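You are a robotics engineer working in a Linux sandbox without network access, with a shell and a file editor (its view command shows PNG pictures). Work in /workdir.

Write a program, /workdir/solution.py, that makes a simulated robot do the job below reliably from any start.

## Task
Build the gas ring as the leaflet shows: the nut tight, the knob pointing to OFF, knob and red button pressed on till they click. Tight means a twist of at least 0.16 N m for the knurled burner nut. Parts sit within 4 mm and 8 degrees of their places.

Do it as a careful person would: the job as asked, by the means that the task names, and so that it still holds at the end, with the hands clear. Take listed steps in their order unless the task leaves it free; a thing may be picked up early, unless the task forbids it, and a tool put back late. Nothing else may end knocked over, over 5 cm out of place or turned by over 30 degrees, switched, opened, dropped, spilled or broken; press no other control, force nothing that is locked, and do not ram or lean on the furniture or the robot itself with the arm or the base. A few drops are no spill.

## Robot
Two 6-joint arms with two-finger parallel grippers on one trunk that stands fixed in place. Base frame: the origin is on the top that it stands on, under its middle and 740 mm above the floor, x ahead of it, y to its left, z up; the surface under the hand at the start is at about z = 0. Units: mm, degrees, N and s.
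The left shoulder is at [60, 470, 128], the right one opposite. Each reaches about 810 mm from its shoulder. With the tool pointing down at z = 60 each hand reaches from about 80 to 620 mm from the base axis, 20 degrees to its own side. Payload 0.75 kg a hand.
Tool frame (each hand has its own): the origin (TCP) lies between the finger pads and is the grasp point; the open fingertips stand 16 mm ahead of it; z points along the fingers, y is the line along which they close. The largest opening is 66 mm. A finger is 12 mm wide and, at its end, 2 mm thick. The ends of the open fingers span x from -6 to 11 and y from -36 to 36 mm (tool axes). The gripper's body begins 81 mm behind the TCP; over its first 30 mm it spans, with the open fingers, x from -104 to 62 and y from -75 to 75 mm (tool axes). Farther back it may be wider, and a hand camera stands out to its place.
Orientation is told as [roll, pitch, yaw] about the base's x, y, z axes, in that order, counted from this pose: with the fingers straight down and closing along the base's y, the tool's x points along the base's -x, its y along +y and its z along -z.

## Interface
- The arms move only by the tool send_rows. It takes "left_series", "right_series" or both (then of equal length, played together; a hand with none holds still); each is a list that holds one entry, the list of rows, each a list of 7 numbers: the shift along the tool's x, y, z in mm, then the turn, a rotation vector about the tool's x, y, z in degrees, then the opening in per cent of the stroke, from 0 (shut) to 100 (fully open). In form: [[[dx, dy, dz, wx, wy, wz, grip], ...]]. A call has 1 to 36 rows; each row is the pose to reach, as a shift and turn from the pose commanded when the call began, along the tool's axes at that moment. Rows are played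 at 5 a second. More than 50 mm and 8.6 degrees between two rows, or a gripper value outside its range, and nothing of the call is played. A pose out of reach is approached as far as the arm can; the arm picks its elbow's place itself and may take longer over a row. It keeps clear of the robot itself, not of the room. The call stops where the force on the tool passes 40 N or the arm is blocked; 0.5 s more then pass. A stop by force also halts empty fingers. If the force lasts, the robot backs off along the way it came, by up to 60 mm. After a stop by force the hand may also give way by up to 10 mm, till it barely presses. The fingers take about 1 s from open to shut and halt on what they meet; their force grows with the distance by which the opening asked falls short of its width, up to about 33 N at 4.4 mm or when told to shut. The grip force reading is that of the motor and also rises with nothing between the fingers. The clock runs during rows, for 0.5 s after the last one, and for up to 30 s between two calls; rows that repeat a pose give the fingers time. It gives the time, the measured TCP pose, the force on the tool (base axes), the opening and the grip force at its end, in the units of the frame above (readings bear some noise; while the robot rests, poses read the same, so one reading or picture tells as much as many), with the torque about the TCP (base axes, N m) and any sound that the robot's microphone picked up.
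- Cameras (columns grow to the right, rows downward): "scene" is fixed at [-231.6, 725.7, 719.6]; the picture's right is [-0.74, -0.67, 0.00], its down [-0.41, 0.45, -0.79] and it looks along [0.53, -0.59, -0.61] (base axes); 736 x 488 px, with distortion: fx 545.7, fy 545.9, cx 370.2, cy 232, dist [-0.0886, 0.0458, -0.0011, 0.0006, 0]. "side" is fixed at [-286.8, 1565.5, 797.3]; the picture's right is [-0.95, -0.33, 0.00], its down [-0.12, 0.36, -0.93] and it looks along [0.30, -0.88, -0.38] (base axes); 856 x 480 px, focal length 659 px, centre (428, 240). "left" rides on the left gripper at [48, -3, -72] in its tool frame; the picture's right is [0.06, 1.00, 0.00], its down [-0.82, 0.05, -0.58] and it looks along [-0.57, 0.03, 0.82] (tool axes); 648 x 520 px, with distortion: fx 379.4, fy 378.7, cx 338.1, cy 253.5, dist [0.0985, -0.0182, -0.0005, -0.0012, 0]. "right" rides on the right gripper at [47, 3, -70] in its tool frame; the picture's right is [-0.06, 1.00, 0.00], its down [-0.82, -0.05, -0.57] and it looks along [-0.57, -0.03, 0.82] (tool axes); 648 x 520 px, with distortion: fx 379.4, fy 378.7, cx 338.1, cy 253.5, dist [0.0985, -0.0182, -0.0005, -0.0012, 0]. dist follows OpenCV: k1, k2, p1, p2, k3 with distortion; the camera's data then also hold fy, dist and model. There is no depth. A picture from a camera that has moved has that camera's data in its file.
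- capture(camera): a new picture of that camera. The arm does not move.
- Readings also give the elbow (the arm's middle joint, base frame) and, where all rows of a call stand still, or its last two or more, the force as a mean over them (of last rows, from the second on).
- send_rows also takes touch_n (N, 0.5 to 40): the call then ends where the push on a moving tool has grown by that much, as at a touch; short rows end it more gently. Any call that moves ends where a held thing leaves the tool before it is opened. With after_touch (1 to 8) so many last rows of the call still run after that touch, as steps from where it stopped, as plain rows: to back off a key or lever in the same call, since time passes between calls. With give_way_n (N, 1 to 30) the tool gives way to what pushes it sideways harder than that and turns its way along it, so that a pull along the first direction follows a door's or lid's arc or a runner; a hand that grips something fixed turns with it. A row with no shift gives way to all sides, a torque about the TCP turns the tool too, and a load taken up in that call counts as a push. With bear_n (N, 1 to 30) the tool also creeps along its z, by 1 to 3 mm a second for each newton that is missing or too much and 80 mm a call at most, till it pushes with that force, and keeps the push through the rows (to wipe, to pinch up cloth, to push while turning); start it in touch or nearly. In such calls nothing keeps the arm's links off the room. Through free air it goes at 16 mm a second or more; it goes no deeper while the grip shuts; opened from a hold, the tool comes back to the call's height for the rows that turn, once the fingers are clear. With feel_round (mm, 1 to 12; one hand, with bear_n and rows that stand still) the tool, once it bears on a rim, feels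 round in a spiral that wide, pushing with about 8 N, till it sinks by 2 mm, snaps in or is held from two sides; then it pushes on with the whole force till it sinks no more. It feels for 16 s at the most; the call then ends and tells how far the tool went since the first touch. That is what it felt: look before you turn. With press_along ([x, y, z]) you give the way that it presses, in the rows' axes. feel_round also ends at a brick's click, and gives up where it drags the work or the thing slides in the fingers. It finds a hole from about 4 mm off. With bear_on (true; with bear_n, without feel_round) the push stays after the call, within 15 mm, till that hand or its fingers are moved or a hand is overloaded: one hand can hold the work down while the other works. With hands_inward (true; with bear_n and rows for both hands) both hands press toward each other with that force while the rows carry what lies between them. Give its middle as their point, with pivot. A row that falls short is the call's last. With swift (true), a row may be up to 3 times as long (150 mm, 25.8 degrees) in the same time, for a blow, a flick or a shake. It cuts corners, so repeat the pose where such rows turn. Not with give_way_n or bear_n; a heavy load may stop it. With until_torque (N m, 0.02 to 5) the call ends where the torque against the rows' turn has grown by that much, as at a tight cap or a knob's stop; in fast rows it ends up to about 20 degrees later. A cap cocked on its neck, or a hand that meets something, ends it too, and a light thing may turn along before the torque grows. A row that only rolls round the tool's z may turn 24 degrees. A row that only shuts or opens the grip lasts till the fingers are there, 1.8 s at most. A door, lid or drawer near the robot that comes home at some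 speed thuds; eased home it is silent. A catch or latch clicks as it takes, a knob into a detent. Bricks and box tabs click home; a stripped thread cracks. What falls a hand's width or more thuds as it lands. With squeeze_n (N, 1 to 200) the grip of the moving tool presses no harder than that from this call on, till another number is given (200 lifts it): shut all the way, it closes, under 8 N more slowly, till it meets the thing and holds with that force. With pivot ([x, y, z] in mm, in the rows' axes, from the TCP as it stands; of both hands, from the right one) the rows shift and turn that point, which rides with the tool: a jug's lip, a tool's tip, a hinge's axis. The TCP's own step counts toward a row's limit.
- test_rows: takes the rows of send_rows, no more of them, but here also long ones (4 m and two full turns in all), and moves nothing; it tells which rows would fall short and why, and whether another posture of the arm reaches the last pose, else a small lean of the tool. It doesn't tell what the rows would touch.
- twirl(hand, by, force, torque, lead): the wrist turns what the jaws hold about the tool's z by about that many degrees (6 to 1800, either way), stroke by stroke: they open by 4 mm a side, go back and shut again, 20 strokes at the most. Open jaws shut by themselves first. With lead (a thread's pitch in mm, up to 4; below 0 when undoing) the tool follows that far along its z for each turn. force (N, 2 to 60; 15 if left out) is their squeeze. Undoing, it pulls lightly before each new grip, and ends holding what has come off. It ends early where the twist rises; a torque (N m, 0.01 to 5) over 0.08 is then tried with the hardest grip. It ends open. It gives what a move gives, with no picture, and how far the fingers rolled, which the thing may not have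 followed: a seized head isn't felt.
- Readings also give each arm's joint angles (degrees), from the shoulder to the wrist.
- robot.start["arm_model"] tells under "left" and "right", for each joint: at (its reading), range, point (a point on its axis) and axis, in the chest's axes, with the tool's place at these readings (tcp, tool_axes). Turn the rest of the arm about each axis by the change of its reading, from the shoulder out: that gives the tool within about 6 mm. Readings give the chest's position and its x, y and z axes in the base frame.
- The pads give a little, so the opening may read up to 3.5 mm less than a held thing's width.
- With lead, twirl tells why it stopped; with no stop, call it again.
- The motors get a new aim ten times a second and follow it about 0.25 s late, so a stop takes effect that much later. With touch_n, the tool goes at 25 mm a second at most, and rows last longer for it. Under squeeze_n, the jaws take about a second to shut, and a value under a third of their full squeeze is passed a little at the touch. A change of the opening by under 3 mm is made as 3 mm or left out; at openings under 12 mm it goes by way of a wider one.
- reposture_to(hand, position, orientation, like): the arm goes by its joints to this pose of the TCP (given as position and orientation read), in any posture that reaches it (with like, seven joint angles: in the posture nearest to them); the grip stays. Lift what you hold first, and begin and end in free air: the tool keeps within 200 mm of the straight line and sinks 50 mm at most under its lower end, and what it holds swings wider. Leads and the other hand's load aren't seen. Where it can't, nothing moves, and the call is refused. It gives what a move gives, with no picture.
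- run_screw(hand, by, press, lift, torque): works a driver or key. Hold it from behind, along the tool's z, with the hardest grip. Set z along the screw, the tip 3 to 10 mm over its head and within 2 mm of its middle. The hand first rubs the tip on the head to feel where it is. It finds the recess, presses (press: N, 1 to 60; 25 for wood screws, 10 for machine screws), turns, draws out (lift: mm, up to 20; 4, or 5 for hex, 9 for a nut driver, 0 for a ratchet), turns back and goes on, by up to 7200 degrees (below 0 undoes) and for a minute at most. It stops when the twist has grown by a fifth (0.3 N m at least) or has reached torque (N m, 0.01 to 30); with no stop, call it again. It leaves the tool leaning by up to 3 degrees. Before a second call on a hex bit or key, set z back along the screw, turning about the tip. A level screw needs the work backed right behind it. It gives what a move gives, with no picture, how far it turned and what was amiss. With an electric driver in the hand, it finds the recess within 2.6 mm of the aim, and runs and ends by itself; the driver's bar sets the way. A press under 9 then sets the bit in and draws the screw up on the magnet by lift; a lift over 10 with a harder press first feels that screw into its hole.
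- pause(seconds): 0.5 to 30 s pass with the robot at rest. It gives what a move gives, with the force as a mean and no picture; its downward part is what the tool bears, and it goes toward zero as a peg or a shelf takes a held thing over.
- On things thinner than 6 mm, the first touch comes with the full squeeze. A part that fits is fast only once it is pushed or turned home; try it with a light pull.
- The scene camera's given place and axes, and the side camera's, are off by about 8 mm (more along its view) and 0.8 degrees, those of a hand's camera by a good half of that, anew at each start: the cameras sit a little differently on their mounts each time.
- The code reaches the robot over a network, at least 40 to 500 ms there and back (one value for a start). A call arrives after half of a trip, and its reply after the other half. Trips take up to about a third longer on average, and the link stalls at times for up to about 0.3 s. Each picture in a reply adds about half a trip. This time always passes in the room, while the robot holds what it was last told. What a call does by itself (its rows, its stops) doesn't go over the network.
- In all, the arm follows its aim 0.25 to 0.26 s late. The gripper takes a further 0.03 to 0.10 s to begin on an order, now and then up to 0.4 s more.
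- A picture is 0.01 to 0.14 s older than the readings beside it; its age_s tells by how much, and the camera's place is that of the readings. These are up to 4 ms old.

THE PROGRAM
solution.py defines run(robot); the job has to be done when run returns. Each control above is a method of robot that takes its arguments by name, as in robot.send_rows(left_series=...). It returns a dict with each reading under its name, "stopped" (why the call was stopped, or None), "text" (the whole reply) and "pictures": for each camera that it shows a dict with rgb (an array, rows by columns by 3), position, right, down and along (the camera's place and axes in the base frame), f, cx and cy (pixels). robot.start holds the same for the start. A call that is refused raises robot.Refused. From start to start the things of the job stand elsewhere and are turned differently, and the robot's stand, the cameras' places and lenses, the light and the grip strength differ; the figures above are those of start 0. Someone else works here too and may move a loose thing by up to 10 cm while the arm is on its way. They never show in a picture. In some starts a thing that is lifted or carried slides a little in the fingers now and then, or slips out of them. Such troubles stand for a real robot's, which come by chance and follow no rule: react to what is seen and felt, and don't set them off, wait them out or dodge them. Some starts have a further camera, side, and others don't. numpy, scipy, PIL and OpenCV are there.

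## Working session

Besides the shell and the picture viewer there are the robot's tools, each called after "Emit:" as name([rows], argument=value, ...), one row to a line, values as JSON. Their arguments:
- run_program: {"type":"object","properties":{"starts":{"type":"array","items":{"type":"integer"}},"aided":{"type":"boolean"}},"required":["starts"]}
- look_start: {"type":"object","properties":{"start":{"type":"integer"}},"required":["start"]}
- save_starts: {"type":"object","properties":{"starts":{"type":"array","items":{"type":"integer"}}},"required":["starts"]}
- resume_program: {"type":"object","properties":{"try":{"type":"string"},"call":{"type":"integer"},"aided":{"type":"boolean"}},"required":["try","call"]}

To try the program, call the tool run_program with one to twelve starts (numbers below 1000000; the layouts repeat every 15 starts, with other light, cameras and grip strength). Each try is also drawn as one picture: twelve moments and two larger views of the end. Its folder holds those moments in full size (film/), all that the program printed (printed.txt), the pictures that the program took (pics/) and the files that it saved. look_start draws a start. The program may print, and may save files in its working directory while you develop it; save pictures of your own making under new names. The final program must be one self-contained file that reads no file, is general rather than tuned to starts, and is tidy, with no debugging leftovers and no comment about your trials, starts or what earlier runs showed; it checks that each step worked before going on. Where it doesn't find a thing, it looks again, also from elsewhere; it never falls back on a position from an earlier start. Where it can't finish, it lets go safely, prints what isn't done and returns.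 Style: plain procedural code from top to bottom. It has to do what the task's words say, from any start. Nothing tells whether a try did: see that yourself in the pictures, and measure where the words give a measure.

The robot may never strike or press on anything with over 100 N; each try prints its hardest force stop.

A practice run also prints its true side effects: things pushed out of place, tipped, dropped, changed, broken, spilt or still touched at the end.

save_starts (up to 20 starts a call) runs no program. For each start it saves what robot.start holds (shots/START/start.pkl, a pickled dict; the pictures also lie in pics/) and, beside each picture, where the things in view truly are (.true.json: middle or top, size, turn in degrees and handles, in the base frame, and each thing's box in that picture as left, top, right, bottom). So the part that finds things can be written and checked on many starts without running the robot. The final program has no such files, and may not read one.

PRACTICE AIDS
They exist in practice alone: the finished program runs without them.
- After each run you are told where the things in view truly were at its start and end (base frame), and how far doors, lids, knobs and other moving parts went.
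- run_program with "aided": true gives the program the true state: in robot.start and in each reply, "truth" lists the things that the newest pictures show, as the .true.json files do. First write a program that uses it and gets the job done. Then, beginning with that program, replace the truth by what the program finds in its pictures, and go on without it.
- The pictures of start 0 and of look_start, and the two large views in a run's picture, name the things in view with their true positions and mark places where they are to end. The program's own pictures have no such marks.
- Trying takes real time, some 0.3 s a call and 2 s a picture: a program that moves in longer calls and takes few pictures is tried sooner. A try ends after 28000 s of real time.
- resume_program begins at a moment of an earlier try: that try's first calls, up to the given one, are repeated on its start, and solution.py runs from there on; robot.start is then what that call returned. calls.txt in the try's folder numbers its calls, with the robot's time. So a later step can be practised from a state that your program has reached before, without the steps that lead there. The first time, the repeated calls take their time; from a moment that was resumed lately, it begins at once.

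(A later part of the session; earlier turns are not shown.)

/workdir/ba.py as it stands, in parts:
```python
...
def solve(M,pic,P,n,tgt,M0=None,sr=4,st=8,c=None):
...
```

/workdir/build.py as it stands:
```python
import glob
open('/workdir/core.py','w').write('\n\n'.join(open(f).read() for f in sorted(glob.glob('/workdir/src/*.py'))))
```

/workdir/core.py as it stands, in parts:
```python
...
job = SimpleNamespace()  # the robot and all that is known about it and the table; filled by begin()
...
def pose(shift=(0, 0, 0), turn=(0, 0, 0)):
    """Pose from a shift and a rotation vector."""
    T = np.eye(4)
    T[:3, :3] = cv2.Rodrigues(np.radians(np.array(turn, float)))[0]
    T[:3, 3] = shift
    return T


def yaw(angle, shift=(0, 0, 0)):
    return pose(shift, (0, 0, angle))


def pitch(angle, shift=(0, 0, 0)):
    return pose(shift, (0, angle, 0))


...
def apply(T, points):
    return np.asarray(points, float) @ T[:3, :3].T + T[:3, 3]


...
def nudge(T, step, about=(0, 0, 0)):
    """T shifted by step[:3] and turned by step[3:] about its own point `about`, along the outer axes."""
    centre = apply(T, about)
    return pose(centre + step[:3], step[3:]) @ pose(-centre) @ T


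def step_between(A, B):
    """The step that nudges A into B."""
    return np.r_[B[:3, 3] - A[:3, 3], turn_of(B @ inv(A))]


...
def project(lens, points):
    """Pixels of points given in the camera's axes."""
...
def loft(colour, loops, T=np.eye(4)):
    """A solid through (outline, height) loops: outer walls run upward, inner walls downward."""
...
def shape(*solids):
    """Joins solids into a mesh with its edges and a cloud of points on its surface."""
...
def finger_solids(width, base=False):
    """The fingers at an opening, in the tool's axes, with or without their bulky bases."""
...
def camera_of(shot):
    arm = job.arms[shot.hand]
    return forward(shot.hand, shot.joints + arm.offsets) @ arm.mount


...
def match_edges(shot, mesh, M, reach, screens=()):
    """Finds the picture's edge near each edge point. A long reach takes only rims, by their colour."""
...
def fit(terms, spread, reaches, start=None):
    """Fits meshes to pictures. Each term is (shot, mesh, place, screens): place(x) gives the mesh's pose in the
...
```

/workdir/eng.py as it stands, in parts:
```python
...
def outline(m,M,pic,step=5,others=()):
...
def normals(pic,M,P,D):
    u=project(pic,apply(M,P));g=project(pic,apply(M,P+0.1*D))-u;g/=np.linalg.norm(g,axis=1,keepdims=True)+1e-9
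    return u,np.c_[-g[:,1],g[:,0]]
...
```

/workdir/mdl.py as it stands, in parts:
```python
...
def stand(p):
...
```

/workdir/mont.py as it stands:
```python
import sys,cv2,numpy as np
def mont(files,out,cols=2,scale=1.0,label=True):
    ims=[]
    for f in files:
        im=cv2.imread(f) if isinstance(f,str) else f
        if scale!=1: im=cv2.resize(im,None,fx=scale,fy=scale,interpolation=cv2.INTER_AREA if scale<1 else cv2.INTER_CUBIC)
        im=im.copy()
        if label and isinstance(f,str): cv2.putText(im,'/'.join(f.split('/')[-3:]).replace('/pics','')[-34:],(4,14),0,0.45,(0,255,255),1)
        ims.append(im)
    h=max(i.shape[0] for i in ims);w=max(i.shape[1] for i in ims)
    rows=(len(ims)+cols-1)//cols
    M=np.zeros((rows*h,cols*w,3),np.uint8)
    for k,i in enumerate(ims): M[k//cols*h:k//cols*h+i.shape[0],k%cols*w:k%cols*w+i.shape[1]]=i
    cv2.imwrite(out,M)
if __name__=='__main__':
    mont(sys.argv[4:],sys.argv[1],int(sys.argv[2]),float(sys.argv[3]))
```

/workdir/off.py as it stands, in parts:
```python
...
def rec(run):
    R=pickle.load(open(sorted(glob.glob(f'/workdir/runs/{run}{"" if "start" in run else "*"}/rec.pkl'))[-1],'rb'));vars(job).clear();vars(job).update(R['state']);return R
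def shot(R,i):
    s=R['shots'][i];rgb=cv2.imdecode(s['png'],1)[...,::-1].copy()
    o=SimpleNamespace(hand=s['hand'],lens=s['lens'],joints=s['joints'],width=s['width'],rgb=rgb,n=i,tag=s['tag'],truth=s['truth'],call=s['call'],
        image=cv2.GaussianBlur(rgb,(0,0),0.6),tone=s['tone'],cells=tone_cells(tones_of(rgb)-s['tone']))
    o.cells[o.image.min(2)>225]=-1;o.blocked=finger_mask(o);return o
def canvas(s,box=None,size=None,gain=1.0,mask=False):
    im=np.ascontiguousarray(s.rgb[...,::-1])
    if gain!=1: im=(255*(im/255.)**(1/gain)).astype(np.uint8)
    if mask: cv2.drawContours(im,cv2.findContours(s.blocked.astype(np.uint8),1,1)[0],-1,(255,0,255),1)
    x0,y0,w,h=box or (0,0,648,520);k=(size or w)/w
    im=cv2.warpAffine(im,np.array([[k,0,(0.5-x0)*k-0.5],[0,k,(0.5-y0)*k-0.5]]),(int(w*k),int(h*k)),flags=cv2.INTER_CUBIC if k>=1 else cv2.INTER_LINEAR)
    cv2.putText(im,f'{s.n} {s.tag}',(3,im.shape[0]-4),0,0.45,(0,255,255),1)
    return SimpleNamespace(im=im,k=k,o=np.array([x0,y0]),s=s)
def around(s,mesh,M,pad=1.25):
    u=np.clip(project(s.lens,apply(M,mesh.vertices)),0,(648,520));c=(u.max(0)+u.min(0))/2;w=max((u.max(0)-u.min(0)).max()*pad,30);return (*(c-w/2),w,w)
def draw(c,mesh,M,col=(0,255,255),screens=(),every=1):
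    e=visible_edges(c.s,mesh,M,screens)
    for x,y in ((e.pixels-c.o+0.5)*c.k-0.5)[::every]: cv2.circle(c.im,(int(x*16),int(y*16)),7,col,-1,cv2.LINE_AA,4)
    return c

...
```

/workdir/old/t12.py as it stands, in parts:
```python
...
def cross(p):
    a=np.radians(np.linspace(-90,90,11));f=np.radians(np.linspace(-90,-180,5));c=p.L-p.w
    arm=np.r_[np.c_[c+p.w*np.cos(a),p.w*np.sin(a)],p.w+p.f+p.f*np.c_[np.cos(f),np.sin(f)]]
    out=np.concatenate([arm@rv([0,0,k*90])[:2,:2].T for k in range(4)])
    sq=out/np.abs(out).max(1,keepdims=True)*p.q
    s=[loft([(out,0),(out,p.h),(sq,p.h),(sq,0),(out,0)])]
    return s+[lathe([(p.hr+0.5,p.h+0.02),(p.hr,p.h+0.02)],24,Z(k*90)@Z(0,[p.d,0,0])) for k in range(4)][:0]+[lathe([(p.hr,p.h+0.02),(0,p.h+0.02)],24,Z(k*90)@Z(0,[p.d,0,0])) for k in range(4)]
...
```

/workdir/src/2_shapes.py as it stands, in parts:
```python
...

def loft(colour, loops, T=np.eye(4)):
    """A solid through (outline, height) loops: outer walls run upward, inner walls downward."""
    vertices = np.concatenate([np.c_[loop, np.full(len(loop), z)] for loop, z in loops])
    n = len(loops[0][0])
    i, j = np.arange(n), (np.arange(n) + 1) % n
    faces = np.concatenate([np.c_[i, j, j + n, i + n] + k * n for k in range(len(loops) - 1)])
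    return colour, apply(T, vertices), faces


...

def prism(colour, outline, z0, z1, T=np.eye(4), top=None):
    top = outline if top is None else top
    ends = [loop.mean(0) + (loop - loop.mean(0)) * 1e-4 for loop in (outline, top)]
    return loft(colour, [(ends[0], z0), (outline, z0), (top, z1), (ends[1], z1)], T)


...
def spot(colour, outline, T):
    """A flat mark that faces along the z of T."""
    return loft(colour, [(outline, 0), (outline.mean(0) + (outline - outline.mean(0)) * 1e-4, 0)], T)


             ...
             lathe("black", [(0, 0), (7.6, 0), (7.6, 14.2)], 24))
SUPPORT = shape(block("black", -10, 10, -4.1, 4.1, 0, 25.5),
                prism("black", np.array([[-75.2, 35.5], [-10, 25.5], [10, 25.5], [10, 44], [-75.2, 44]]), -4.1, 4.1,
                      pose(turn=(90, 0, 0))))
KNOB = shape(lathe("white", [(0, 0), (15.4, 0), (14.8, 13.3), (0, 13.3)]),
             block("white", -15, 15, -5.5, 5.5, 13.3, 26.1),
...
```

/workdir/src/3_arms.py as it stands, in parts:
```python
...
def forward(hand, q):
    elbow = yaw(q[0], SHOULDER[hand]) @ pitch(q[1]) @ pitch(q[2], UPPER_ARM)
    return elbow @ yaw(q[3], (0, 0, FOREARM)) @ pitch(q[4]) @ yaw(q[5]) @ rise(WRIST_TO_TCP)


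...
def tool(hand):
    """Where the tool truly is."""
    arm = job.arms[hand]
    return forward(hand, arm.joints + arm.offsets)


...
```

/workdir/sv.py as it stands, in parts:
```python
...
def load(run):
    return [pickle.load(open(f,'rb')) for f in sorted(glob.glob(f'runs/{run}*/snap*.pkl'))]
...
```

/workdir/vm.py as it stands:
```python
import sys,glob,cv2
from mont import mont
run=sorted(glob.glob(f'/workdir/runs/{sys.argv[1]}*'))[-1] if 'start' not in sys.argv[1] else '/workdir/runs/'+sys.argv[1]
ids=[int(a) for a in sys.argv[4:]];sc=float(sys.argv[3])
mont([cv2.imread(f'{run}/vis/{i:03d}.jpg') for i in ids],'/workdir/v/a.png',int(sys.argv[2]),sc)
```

Emit:
resume_program(try="022_start2", call=496, aided=true)

```text
start 2: the program ran to its end; ended at 909 s after 54 calls; force stops 0; side effects: ring prop2 is still touched; picture: runs/023_start2/film.png
truly, at the start (base frame, mm): gas ring stand middle [302.0, 20.0, 48.0], turned -90.0 degrees; steel drip ring middle [342.0, 285.0, 21.0], turned -90.0 degrees; burner cross middle [177.0, -168.0, 18.0], turned 68.0 degrees; burner head middle [191.0, -400.0, 17.0], turned -58.0 degrees; burner head middle [262.0, -275.0, 25.0], turned -90.0 degrees; burner head middle [147.0, -286.0, 17.0], turned -8.0 degrees; burner head middle [446.0, -403.0, 17.0], turned -122.0 degrees; pan support middle [388.0, -160.0, 28.0], turned 0.0 degrees; pan support middle [388.0, -218.0, 29.0], turned 0.0 degrees; pan support middle [388.0, -276.0, 29.0], turned 0.0 degrees; pan support middle [388.0, -334.0, 29.0], turned 0.0 degrees; knurled burner nut middle [172.0, 189.0, 16.0], turned 87.0 degrees; gas knob middle [81.0, 304.0, 13.0], turned -20.0 degrees; igniter button middle [189.0, 282.0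, 18.0], turned -90.0 degrees; green parts board middle [307.0, 20.0, 14.0], turned -90.0 degrees; gas ring leaflet middle [577.0, 26.0, 133.0], turned -91.0 degrees
truly, at the end (base frame, mm): gas ring stand middle [301.0, 20.0, 48.0], turned -90.0 degrees; steel drip ring middle [329.0, 22.0, 70.0], turned 19.0 degrees; burner cross middle [329.0, 20.0, 54.0], turned -3.0 degrees; burner head middle [366.0, 18.0, 69.0], turned 56.0 degrees; burner head middle [331.0, 58.0, 69.0], turned 63.0 degrees; burner head middle [291.0, 22.0, 69.0], turned 149.0 degrees; burner head middle [327.0, -18.0, 69.0], turned -35.0 degrees; pan support middle [388.0, -160.0, 28.0], turned 0.0 degrees; pan support middle [388.0, -218.0, 28.0], turned 0.0 degrees; pan support middle [267.0, -60.0, 206.0], turned 1.0 degrees; pan support middle [388.0, -334.0, 28.0], turned 0.0 degrees; knurled burner nut middle [329.0, 20.0, 72.0], turned 138.0 degrees; gas knob middle [81.0, 304.0, 13.0], turned -20.0 degrees; igniter button middle [189.0, 282.0, 18.0], turned -90.0 degrees; green parts board middle [307.0, 20.0, 14.0], turned -90.0 degrees; gas ring leaflet middle [577.0, 26.0, 133.0], turned -91.0 degrees
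[7]#0 socket
[10]#1 socket
[13]#2 socket
[16]#3 socket
[22]#4 holder
[25]#5 holder
[31]#6 inspect support [ 424.96 -279.63    9.62] 4.15 0.78 0.35
[31]#7 inspect support [ 424.96 -279.63    9.62] 4.15 0.78 0.35
[34]#8 before pick [-3.97  0.29  2.2  -0.07  0.1   0.07] 0.97 0.59
[39] grip 8.20 [-0.03 -0.03 -1.17  0.05  0.05 -0.05]
[42]#9 in hand [-2.87  0.05 -0.64  0.11  6.27  0.19] [[  0.84 326.  ]]
   truth [([388.0, -160.0, 28.0], 0.0, 4), ([388.0, -218.0, 28.0], 0.0, 4), ([386.0, -275.0, 89.0], 1.0, 5), ([388.0, -334.0, 28.0], 0.0, 4)]
14.178732370269739
[48]#10 side
   truth [([388.0, -160.0, 28.0], 0.0, 4), ([388.0, -218.0, 28.0], 0.0, 4), ([267.0, -60.0, 206.0], 1.0, 7), ([388.0, -334.0, 28.0], 0.0, 4)]
11.494892138014084
[51]#11 side
   truth [([388.0, -160.0, 28.0], 0.0, 4), ([388.0, -218.0, 28.0], 0.0, 4), ([267.0, -60.0, 206.0], 1.0, 7), ([388.0, -334.0, 28.0], 0.0, 4)]
48.031419292929016
[54]#12 side
   truth [([388.0, -160.0, 28.0], 0.0, 4), ([388.0, -218.0, 28.0], 0.0, 4), ([267.0, -60.0, 206.0], 1.0, 7), ([388.0, -334.0, 28.0], 0.0, 4)]
Traceback (most recent call last):
  File "/workdir/harness.py", line 38, in run
    try: fn(Proxy(robot))
         ~~^^^^^^^^^^^^^^
  File "solution.py", line 27, in main
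    checkpoint('side')
    ~~~~~~~~~~^^^^^^^^
  File "/workdir/harness.py", line 57, in checkpoint
    s['arms']={h:dict(vars(a),load=job.parts.index(a.load) if a.load else None) for h,a in job.arms.items()}
                                   ~~~~~~~~~~~~~~~^^^^^^^^
ValueError: The truth value of an array with more than one element is ambiguous. Use a.any() or a.all()
cpu 2 calls 54 shots 13
```

```bash
cd /workdir; python vm.py 023 3 1.0 0 1 4 10 11 12
```

```text
(no output)
```

View /workdir/v/a.png

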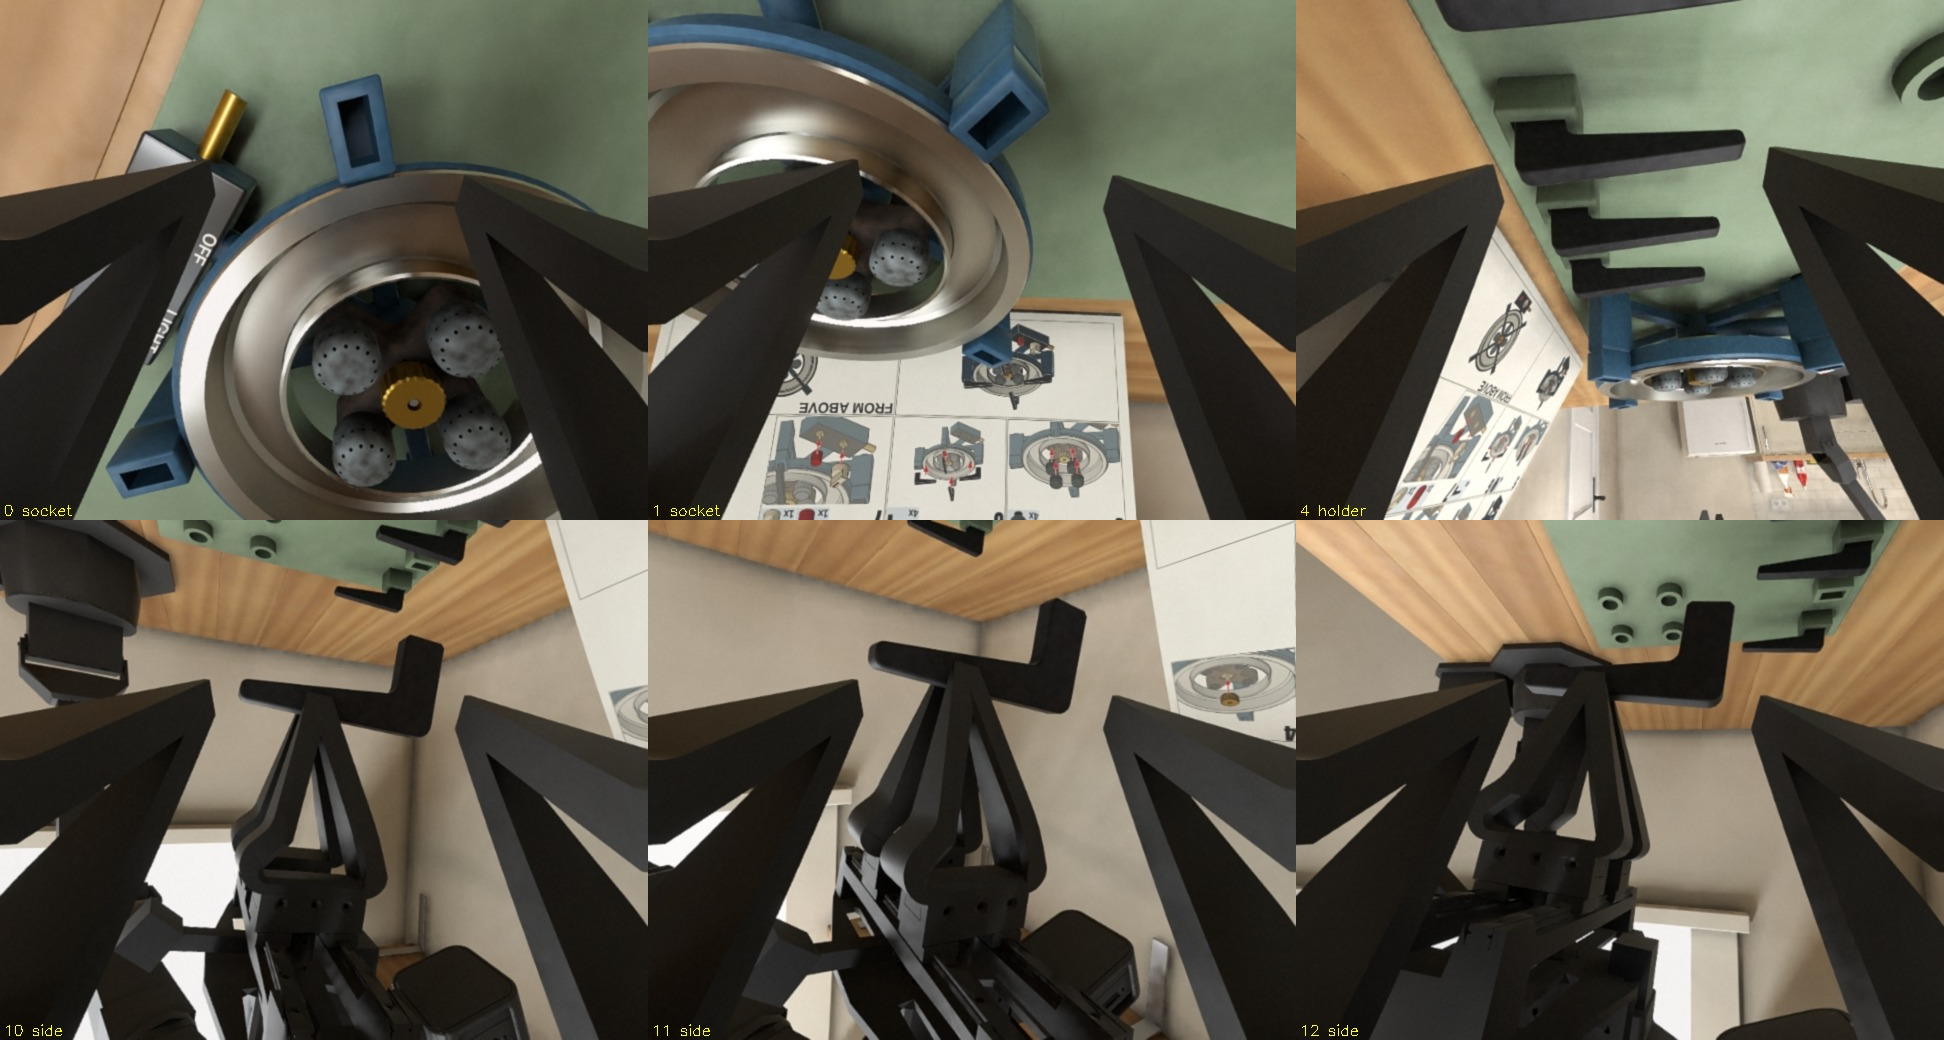

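```bash
cd /workdir; cat off.py mont.py; sed -i 's/load=job.parts.index(a.load) if a.load else None/load=[p is a.load for p in job.parts].index(True) if a.load else None/' harness.py; python - <<'E'
import pickle,cv2,numpy as np
r=pickle.load(open('runs/023_start2/rec.pkl','rb'))
ims=[cv2.imdecode(r['shots'][i]['png'],1) for i in (10,11,12)]
out=[]
for im,(x,y) in zip(ims,[(220,90),(200,60),(200,60)]):
    c=im[y:y+150,x:x+260].astype(np.float32);c=255*(c/255)**0.5
    out.append(cv2.resize(c.astype(np.uint8),None,fx=4,fy=4,interpolation=cv2.INTER_CUBIC))
cv2.imwrite('v/a.png',np.vstack(out))
E
```

```text
"dev only: offline access to recorded runs"
import pickle,glob,sys,cv2,numpy as np
import core
from core import *
from mont import mont
np.set_printoptions(precision=2,suppress=True,linewidth=220)
def rec(run):
    R=pickle.load(open(sorted(glob.glob(f'/workdir/runs/{run}{"" if "start" in run else "*"}/rec.pkl'))[-1],'rb'));vars(job).clear();vars(job).update(R['state']);return R
def shot(R,i):
    s=R['shots'][i];rgb=cv2.imdecode(s['png'],1)[...,::-1].copy()
    o=SimpleNamespace(hand=s['hand'],lens=s['lens'],joints=s['joints'],width=s['width'],rgb=rgb,n=i,tag=s['tag'],truth=s['truth'],call=s['call'],
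        image=cv2.GaussianBlur(rgb,(0,0),0.6),tone=s['tone'],cells=tone_cells(tones_of(rgb)-s['tone']))
    o.cells[o.image.min(2)>225]=-1;o.blocked=finger_mask(o);return o
def canvas(s,box=None,size=None,gain=1.0,mask=False):
    im=np.ascontiguousarray(s.rgb[...,::-1])
    if gain!=1: im=(255*(im/255.)**(1/gain)).astype(np.uint8)
    if mask: cv2.drawContours(im,cv2.findContours(s.blocked.astype(np.uint8),1,1)[0],-1,(255,0,255),1)
    x0,y0,w,h=box or (0,0,648,520);k=(size or w)/w
    im=cv2.warpAffine(im,np.array([[k,0,(0.5-x0)*k-0.5],[0,k,(0.5-y0)*k-0.5]]),(int(w*k),int(h*k)),flags=cv2.INTER_CUBIC if k>=1 else cv2.INTER_LINEAR)
    cv2.putText(im,f'{s.n} {s.tag}',(3,im.shape[0]-4),0,0.45,(0,255,255),1)
    return SimpleNamespace(im=im,k=k,o=np.array([x0,y0]),s=s)
def around(s,mesh,M,pad=1.25):
    u=np.clip(project(s.lens,apply(M,mesh.vertices)),0,(648,520));c=(u.max(0)+u.min(0))/2;w=max((u.max(0)-u.min(0)).max()*pad,30);return (*(c-w/2),w,w)
def draw(c,mesh,M,col=(0,255,255),screens=(),every=1):
    e=visible_edges(c.s,mesh,M,screens)
    for x,y in ((e.pixels-c.o+0.5)*c.k-0.5)[::every]: cv2.circle(c.im,(int(x*16),int(y*16)),7,col,-1,cv2.LINE_AA,4)
    return c

def save(run,R): R['state']=dict(vars(job));pickle.dump(R,open(glob.glob(f'/workdir/runs/{run}/rec.pkl')[0],'wb'))
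def truths(R,last=False):
    T={}
    for n,l in R['truth'].items():
        for c,t in l: T[(n,tuple(t['centre']))]=t
    return list(T.values())
def calvec():
    x=[]
    for a in job.arms.values(): d=inv(a.given_mount)@a.mount;x+=[*a.offsets,*d[:3,3],*turn_of(d)]
    for T in(job.stand,job.mat): x+=[*T[:2,3],bearing(T[:3,0])]
    return np.array(x)
RUNS=[f'009_start{k}' for k in(1,5,7,8,10,14,18,29,42)]
RUNS.remove('009_start7')
def world(p): return apply(job.mat@pose((-307,-20,-8)),p)
def target(R,s):
    "truth of the thing that a tagged close view aimed at"
    C=inv(camera_of(s));c=[t for t in s.truth if t['name'].endswith(s.tag)]
    return min(c,key=lambda t:norm(project(s.lens,apply(C,world(t['centre'])))-(335,135))) if c else None
import sys,cv2,numpy as np
def mont(files,out,cols=2,scale=1.0,label=True):
    ims=[]
    for f in files:
        im=cv2.imread(f) if isinstance(f,str) else f
        if scale!=1: im=cv2.resize(im,None,fx=scale,fy=scale,interpolation=cv2.INTER_AREA if scale<1 else cv2.INTER_CUBIC)
        im=im.copy()
        if label and isinstance(f,str): cv2.putText(im,'/'.join(f.split('/')[-3:]).replace('/pics','')[-34:],(4,14),0,0.45,(0,255,255),1)
        ims.append(im)
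    h=max(i.shape[0] for i in ims);w=max(i.shape[1] for i in ims)
    rows=(len(ims)+cols-1)//cols
    M=np.zeros((rows*h,cols*w,3),np.uint8)
    for k,i in enumerate(ims): M[k//cols*h:k//cols*h+i.shape[0],k%cols*w:k%cols*w+i.shape[1]]=i
    cv2.imwrite(out,M)
if __name__=='__main__':
    mont(sys.argv[4:],sys.argv[1],int(sys.argv[2]),float(sys.argv[3]))
```

View /workdir/v/a.png

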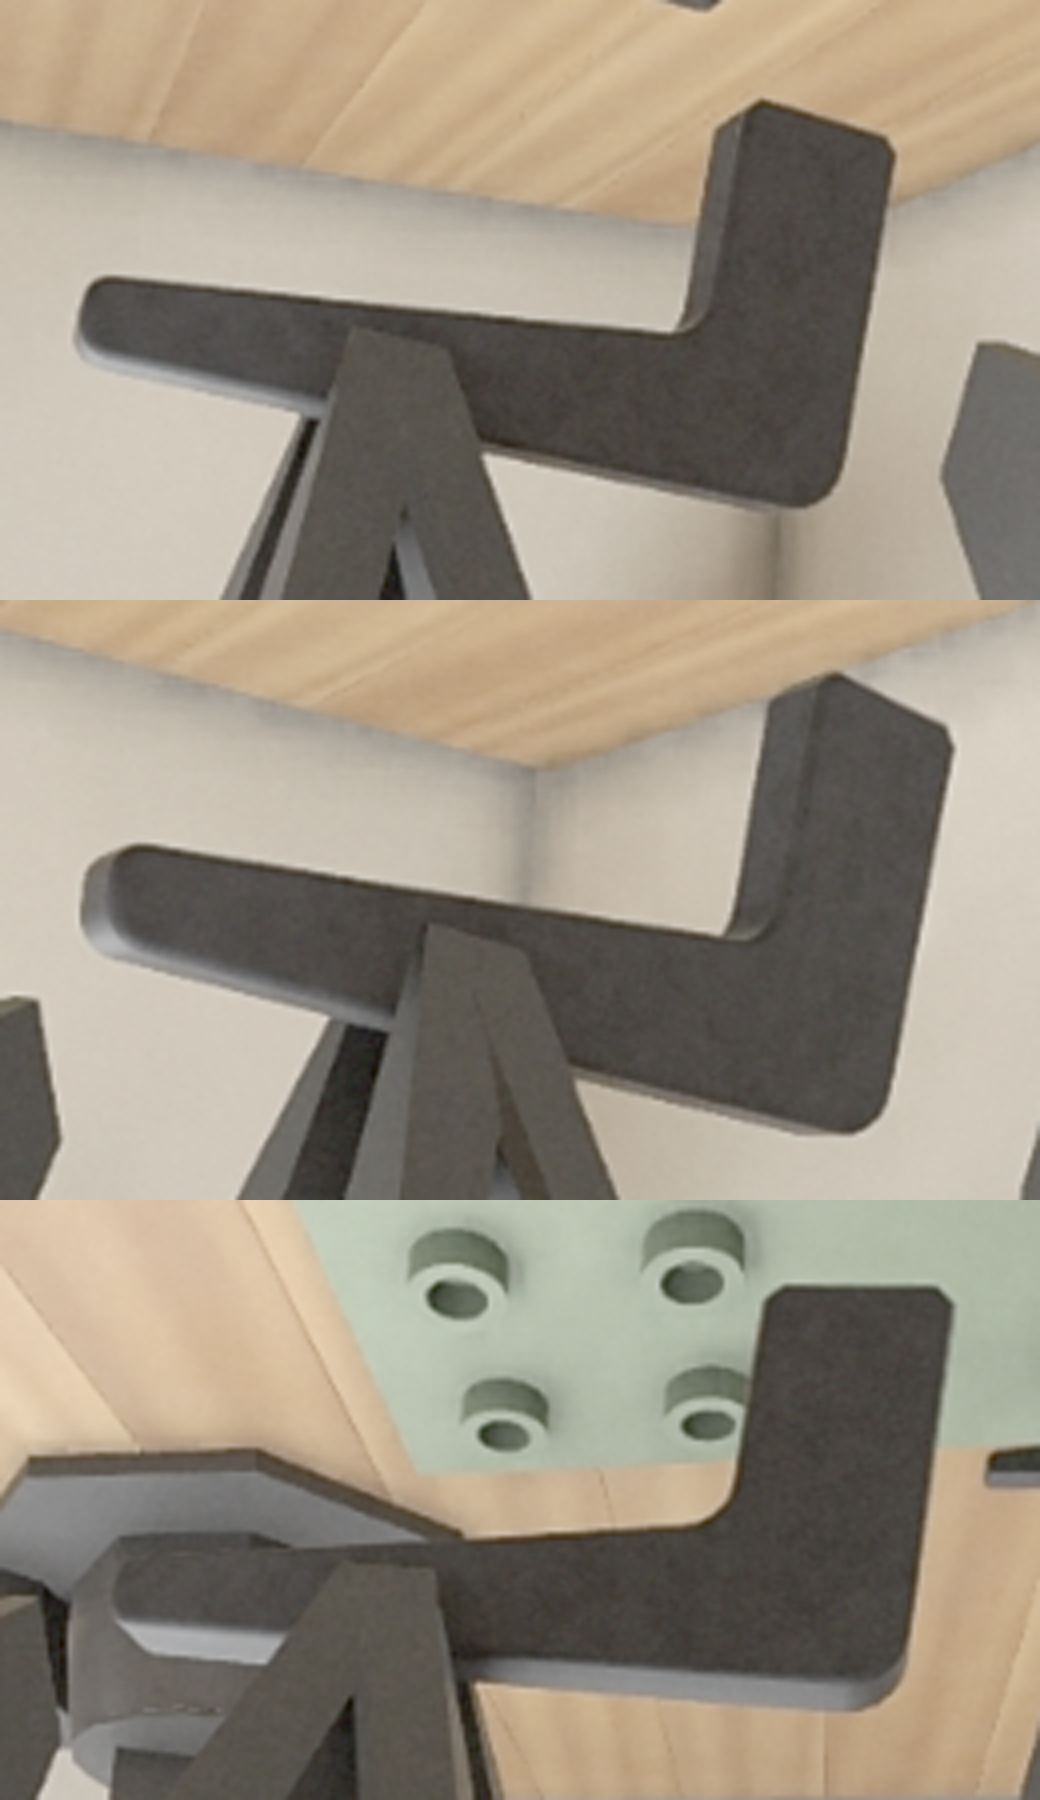

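```bash
cd /workdir; cat > pf.py <<'E'
"dev: fit shape parameters"
from off import *
def pfit(make,p0,sp,groups,reaches=(6,4,3,3,3,2.5),screens=lambda s:()):
    "groups: list of (T, [shots]); each group has its own pose"
    p=np.array(p0,float);Ts=[g[0] for g in groups];n=len(p)
    for reach in reaches:
        mesh=make(p);ms=[make(p+0.05*e) for e in np.eye(n)];J=[];r=[]
        for gi,(T,(_,shots)) in enumerate(zip(Ts,groups)):
            for s in shots:
                C=inv(camera_of(s));e=match_edges(s,mesh,C@T,reach,screens(s));ok=e.found&e.rim if getattr(s,'rims',0) else e.found
                P,px,nn,off=e.points[ok],e.pixels[ok],e.normals[ok],e.offsets[ok]
                A,B=mesh.vertices[mesh.edges[:,0]],mesh.vertices[mesh.edges[:,1]];d=B-A
                t=np.clip(((P[:,None]-A)*d).sum(2)/(d*d).sum(1),0,1);k=norm(A+t[...,None]*d-P[:,None],axis=2).argmin(1);t=t[np.arange(len(k)),k][:,None]
                j=np.zeros((len(P),n+6*len(Ts)))
                for i,m in enumerate(ms):
                    Q=m.vertices[mesh.edges[k,0]]*(1-t)+m.vertices[mesh.edges[k,1]]*t;j[:,i]=((project(s.lens,apply(C@T,Q))-px)*nn).sum(1)/0.05
                for i,st in enumerate(np.eye(6)*0.01): j[:,n+6*gi+i]=((project(s.lens,apply(C@nudge(T,st,mesh.centre),P))-px)*nn).sum(1)/0.01
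                J.append(j);r.append(off)
        J=np.concatenate(J);r=np.concatenate(r);x=np.zeros(J.shape[1]);S=np.r_[sp,[5]*6*len(Ts)]
        for sc in (1,.5,.3,.2,.2):
            w=J.T/(1+((J@x-r)/(sc*reach))**2);x=np.linalg.solve(w@J+np.diag(S**-2.),w@r-np.r_[p-p0,np.zeros(6*len(Ts))]/S**2)
        p=p+x[:n];Ts=[nudge(T,x[n+6*i:n+6*i+6],mesh.centre) for i,T in enumerate(Ts)]
    print('p',p,'mad',np.median(np.abs(J@x-r)),len(r));return p,Ts
def rounded(corners):
    points=[]
    for before,(x,y,r,n),after in zip(corners[-1:]+corners,corners,corners[1:]+corners[:1]):
        c=np.array([x,y],float);a,b=[(np.array(o[:2])-c)/norm(np.array(o[:2])-c) for o in (before,after)]
        for t in np.linspace(0,1,n+1): w=0.707;points.append(c+r*(a*(1-t)**2+b*t*t)/((1-t)**2+2*w*t*(1-t)+t*t))
    return np.array(points)
E
cat > t15.py <<'E'
from pf import *
R=rec('023');S=[shot(R,i) for i in (10,11,12)]
def make(p):
    b,L,h,root,tip,ch,r1,r2,r3,w=p
    o=rounded([(b,0,ch,1),(b,h,r1,4),(-L,h,r2,3),(-L,tip,r2,3),(-b,root,r3,3),(-b,0,ch,1)])-(0,35)
    return shape(loft('black',[(o*1e-4,-w),(o,-w),(o,w),(o*1e-4,w)],pose((0,0,35),(90,0,0))))
p0=[10,76,44,26,35,1.5,5,3,4,4.1];T=pose((300,-60,190))@pitch(-7);mesh=make(p0)
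a=job.arms['right'];F=shape(*finger_solids(8.2));scr=lambda s:[(F,inv(camera_of(s))@tool('right'))]
T=set_=T
x,ag=fit([(s,mesh,lambda x,C=inv(camera_of(s)):C@nudge(T,x,mesh.centre),scr(s)) for s in S],[8]*6,(20,14,10,6,4,3));T=nudge(T,x,mesh.centre);print(x,ag)
for s in S: s.rims=1
p,Ts=pfit(make,p0,[2,2,2,2,2,1,2,2,2,.3],[(T,S)],screens=scr);print(step_between(np.eye(4),Ts[0]),apply(Ts[0],make(p).centre))
p,Ts=pfit(make,p0,[2,2,0.01,2,2,1,2,2,2,.3],[(T,[s]) for s in S],screens=scr)
for T in Ts: print(step_between(np.eye(4),T),apply(T,make(p).centre))
print('believed',step_between(np.eye(4),tool('right')@a.grasp))
mesh=make(p);out=[]
for s,T in zip(S,Ts):
    M=inv(camera_of(s))@T;b=around(s,mesh,M,1.1);c=canvas(s,(b[0],b[1]+b[2]*.2,b[2],b[2]*.6),800,1.8);draw(c,mesh,M,screens=scr(s));out.append(c.im)
mont(out,'v/a.png',2)
E
export OMP_NUM_THREADS=1; python t15.py
```

```text
[ 7.75  2.81  0.48  8.93  0.9  -5.75] [[  0.64 315.  ]
 [  0.7  347.  ]
 [  0.5  276.  ]]
p [ 9.77 75.59 43.93 27.39 36.19  2.02  6.06 -0.14  5.14  3.67] mad 0.48109425350452106 643
[307.8  -60.05 189.21  -1.1   -6.13  -1.36] [272.67 -58.85 207.59]
p [ 9.91 76.65 44.   27.14 36.15  1.76  6.03  2.31  4.48  3.84] mad 0.06864599992160028 650
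[309.03 -60.7  189.02   0.42  -6.71   0.18] [273.32 -60.95 206.97]
[308.12 -60.9  189.5    0.19  -6.68  -0.23] [272.42 -60.82 207.47]
[307.97 -61.23 187.98   0.66  -6.46  -0.15] [272.34 -61.37 206.09]
believed [302.2  -61.   187.51  -0.43  -0.19  -0.06]
```

View /workdir/v/a.png

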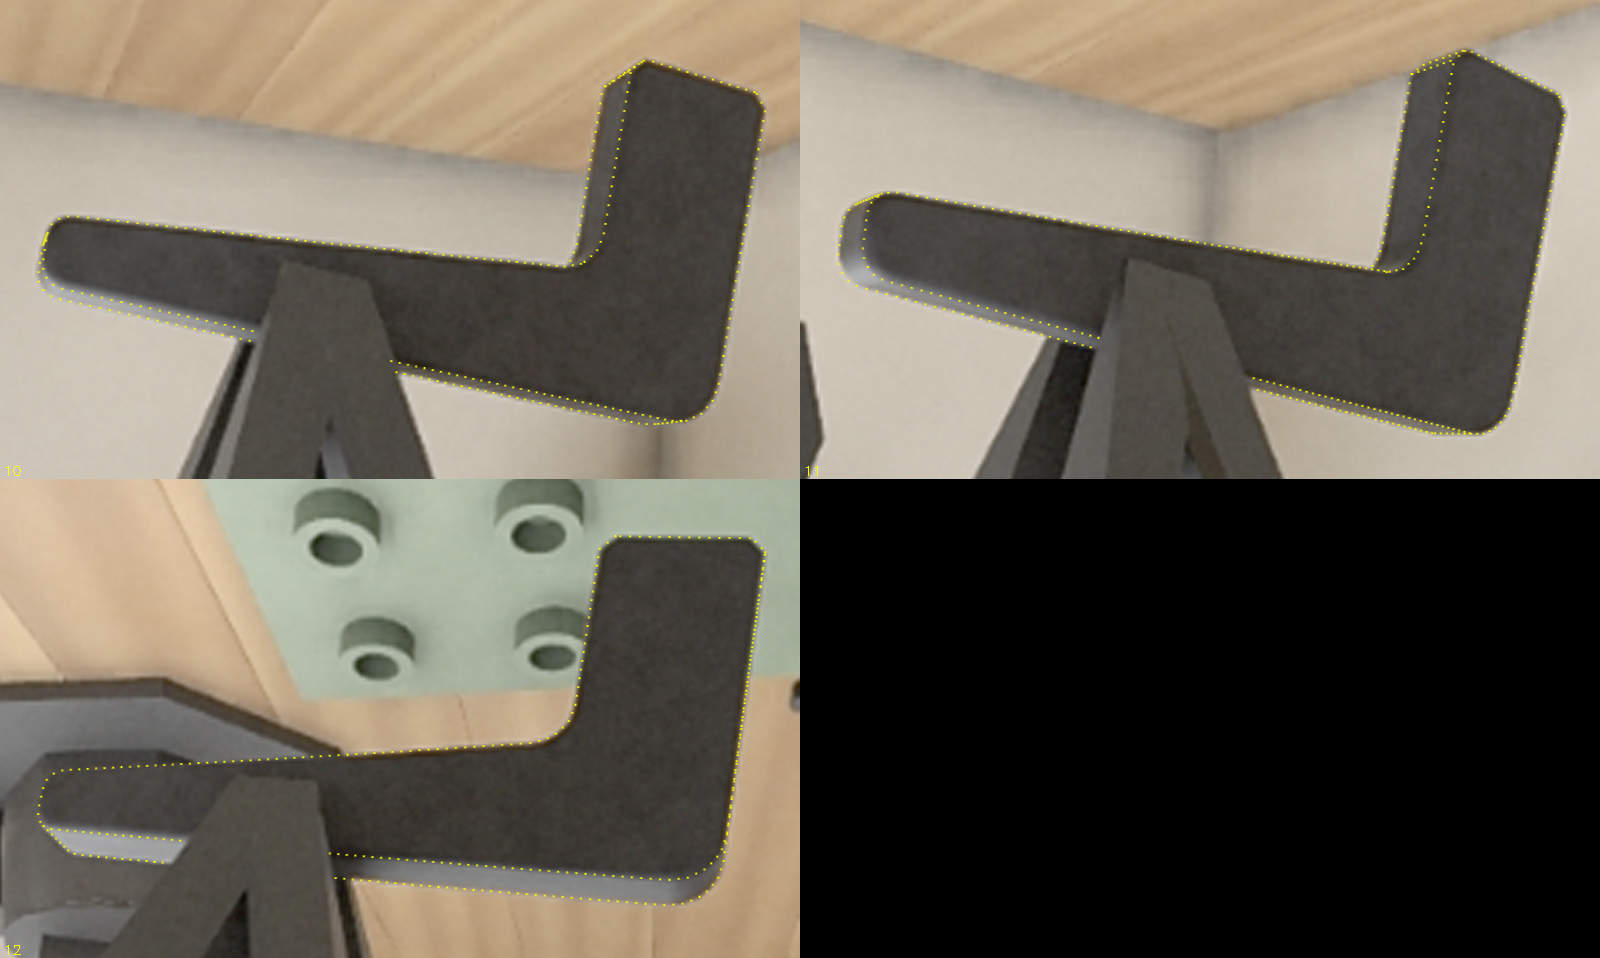

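```bash
cd /workdir; python - <<'E'
import re
s=open('src/2_shapes.py').read()
s=s.replace('''def loft(colour''','''def rounded(*corners):
    """An outline from (x, y, cut, pieces): each corner is cut back along both sides and joined by an arc in pieces."""
    points = []
    for before, (x, y, cut, pieces), after in zip(corners[-1:] + corners, corners, corners[1:] + corners[:1]):
        a, b = (np.subtract(end[:2], (x, y)) / norm(np.subtract(end[:2], (x, y))) for end in (before, after))
        points += [(x, y) + cut * (a * (1 - np.sin(t)) + b * (1 - np.cos(t))) for t in np.linspace(0, np.pi / 2, pieces + 1)]
    return np.array(points)


def loft(colour''',1)
s=s.replace('''def prism(colour, outline, z0, z1, T=np.eye(4), top=None):
    top = outline if top is None else top
    ends = [loop.mean(0) + (loop - loop.mean(0)) * 1e-4 for loop in (outline, top)]
    return loft(colour, [(ends[0], z0), (outline, z0), (top, z1), (ends[1], z1)], T)
''','''def shrunk(outline, hub=None):
    """The outline drawn together to a point, which closes a loft."""
    hub = outline.mean(0) if hub is None else hub
    return hub + (outline - hub) * 1e-4


def prism(colour, outline, z0, z1, T=np.eye(4), top=None, hub=None):
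    top = outline if top is None else top
    return loft(colour, [(shrunk(outline, hub), z0), (outline, z0), (top, z1), (shrunk(top, hub), z1)], T)
''')
s=s.replace("(outline.mean(0) + (outline - outline.mean(0)) * 1e-4, 0)","(shrunk(outline), 0)")
a=s.index('SUPPORT = shape(');b=s.index('KNOB = shape(')
s=s[:a]+'''SUPPORT = shape(prism("black", rounded((9.9, 0, 1.8, 1), (9.9, 44, 6, 4), (-76.4, 44, 2.3, 3), (-76.4, 36.1, 2.3, 3),
                                       (-9.9, 27.1, 4.5, 3), (-9.9, 0, 1.8, 1)), -4, 4, pose(turn=(90, 0, 0)), hub=(0, 35)))
'''+s[b:]
open('src/2_shapes.py','w').write(s)
E
python build.py; cat > t16.py <<'E'
from pf import *
R=rec('022');st=pose((328.7,20,8))
def make(w): return shape(prism("black", rounded([(9.9, 0, 1.8, 1), (9.9, 44, 6, 4), (-76.4, 44, 2.3, 3), (-76.4, 36.1, 2.3, 3),(-9.9, 27.1, 4.5, 3), (-9.9, 0, 1.8, 1)]), -w, w, pose(turn=(90, 0, 0)), hub=(0, 35)))
print(step_between(np.eye(4),job.stand),step_between(np.eye(4),job.mat))
out=[]
for i in (31,33,38,40,45,47,52,54):
    s=shot(R,i);t=max([t for t in s.truth if t['name']=='pan support'],key=lambda t:t['centre'][2])
    T=yaw(t['yaw'])@pitch(-t['tilt']);T=pose(apply(job.stand@inv(st),t['centre'])-apply(T,SUPPORT.centre))@T
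    a=job.arms['right'];tl=forward('right',s.joints+a.offsets);G=inv(tl)@T;C=inv(a.mount)
    G=pose((0,-apply(G,(0,0,35))[1],0))@G;G=nudge(G,np.r_[0,0,0,np.degrees(np.cross(G[:3,1],(0,np.sign(G[1,1]),0)))],(0,0,35))
    for w in (3.9,4.0,4.1,4.2):
        mesh=make(w);x,ag=fit([(s,mesh,lambda x:C@nudge(G,x,(0,0,35)),())],[2,.5,2,1,4,1],(12,8,6,4,3,3));F=nudge(G,x,(0,0,35))
        print(i,w,'part frame err',step_between(np.eye(4),inv(G)@F),ag)
    c=canvas(s,(180,60,300,460),360,2);draw(c,mesh,C@G,(0,0,255));draw(c,mesh,C@F);out.append(c.im)
mont(out,'v/a.png',4)
E
python t16.py
```

```text
[335.53  18.69   8.     0.     0.    -0.44] [313.79  18.71   8.     0.     0.    -0.52]
31 3.9 part frame err [-6.62 -0.06  6.31  0.1   5.11  0.03] [[  0.98 253.  ]]
31 4.0 part frame err [-5.74 -0.03  5.07  0.09  4.25  0.  ] [[  0.99 252.  ]]
31 4.1 part frame err [-4.9  -0.03  3.76  0.06  3.51 -0.03] [[  0.98 252.  ]]
31 4.2 part frame err [-4.13  0.    2.32  0.03  2.94 -0.04] [[  0.98 250.  ]]
33 3.9 part frame err [-7.59 -0.14  5.6   0.02  7.18  0.06] [[  0.88 257.  ]]
33 4.0 part frame err [-6.24 -0.1   4.55  0.02  5.45 -0.02] [[  0.92 254.  ]]
33 4.1 part frame err [-5.55 -0.04  3.25  0.02  4.95 -0.  ] [[  0.94 251.  ]]
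33 4.2 part frame err [-3.86  0.02  2.19  0.07  2.73 -0.14] [[  0.99 251.  ]]
38 3.9 part frame err [-6.67 -0.06  6.28  0.09  5.13 -0.1 ] [[  0.97 250.  ]]
38 4.0 part frame err [-5.77 -0.01  5.02  0.1   4.3  -0.13] [[  0.98 249.  ]]
38 4.1 part frame err [-4.91 -0.    3.71  0.06  3.57 -0.14] [[  0.99 248.  ]]
38 4.2 part frame err [-4.07  0.01  2.39  0.02  2.88 -0.17] [[  0.98 249.  ]]
40 3.9 part frame err [-6.31 -0.03  5.31 -0.01  7.73  0.22] [[  0.92 250.  ]]
40 4.0 part frame err [-5.26 -0.04  4.33 -0.03  6.5   0.16] [[  0.93 248.  ]]
40 4.1 part frame err [-4.26 -0.03  3.35 -0.03  5.38  0.08] [[  0.94 247.  ]]
40 4.2 part frame err [-3.35 -0.    2.17 -0.02  4.53  0.05] [[  0.97 246.  ]]
45 3.9 part frame err [-1.01  0.13  6.12  0.6   3.47  0.09] [[  0.88 380.  ]]
45 4.0 part frame err [-1.14  0.15  5.35  0.57  2.29  0.09] [[  0.91 372.  ]]
45 4.1 part frame err [-1.44  0.16  4.77  0.54  2.26  0.1 ] [[  0.93 364.  ]]
45 4.2 part frame err [-1.59  0.19  3.54  0.5   0.72  0.09] [[  0.94 356.  ]]
47 3.9 part frame err [ 1.54 -0.83  4.46 -0.86  2.31  0.2 ] [[  0.77 372.  ]]
47 4.0 part frame err [ 1.3  -0.8   2.6  -0.98  0.47  0.27] [[  0.8 359. ]]
47 4.1 part frame err [ 1.05 -0.75  1.38 -1.01 -0.54  0.26] [[  0.85 350.  ]]
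47 4.2 part frame err [ 1.15  0.14  1.73  0.33 -1.05  0.04] [[  0.8 348. ]]
52 3.9 part frame err [-0. -0.  0. -0. -0. -0.] [[0. 0.]]
52 4.0 part frame err [-0. -0.  0. -0. -0. -0.] [[0. 0.]]
52 4.1 part frame err [-0. -0.  0. -0. -0. -0.] [[0. 0.]]
52 4.2 part frame err [-0. -0.  0. -0. -0. -0.] [[0. 0.]]
54 3.9 part frame err [-6.71  0.    6.05 -0.12  7.67 -0.01] [[  0.92 162.  ]]
54 4.0 part frame err [-5.21 -0.03  5.18 -0.04  5.73 -0.09] [[  0.92 159.  ]]
54 4.1 part frame err [-3.84 -0.04  4.02  0.02  4.28 -0.09] [[  0.94 150.  ]]
54 4.2 part frame err [-2.62 -0.03  2.71  0.07  3.22 -0.03] [[  0.95 148.  ]]
```

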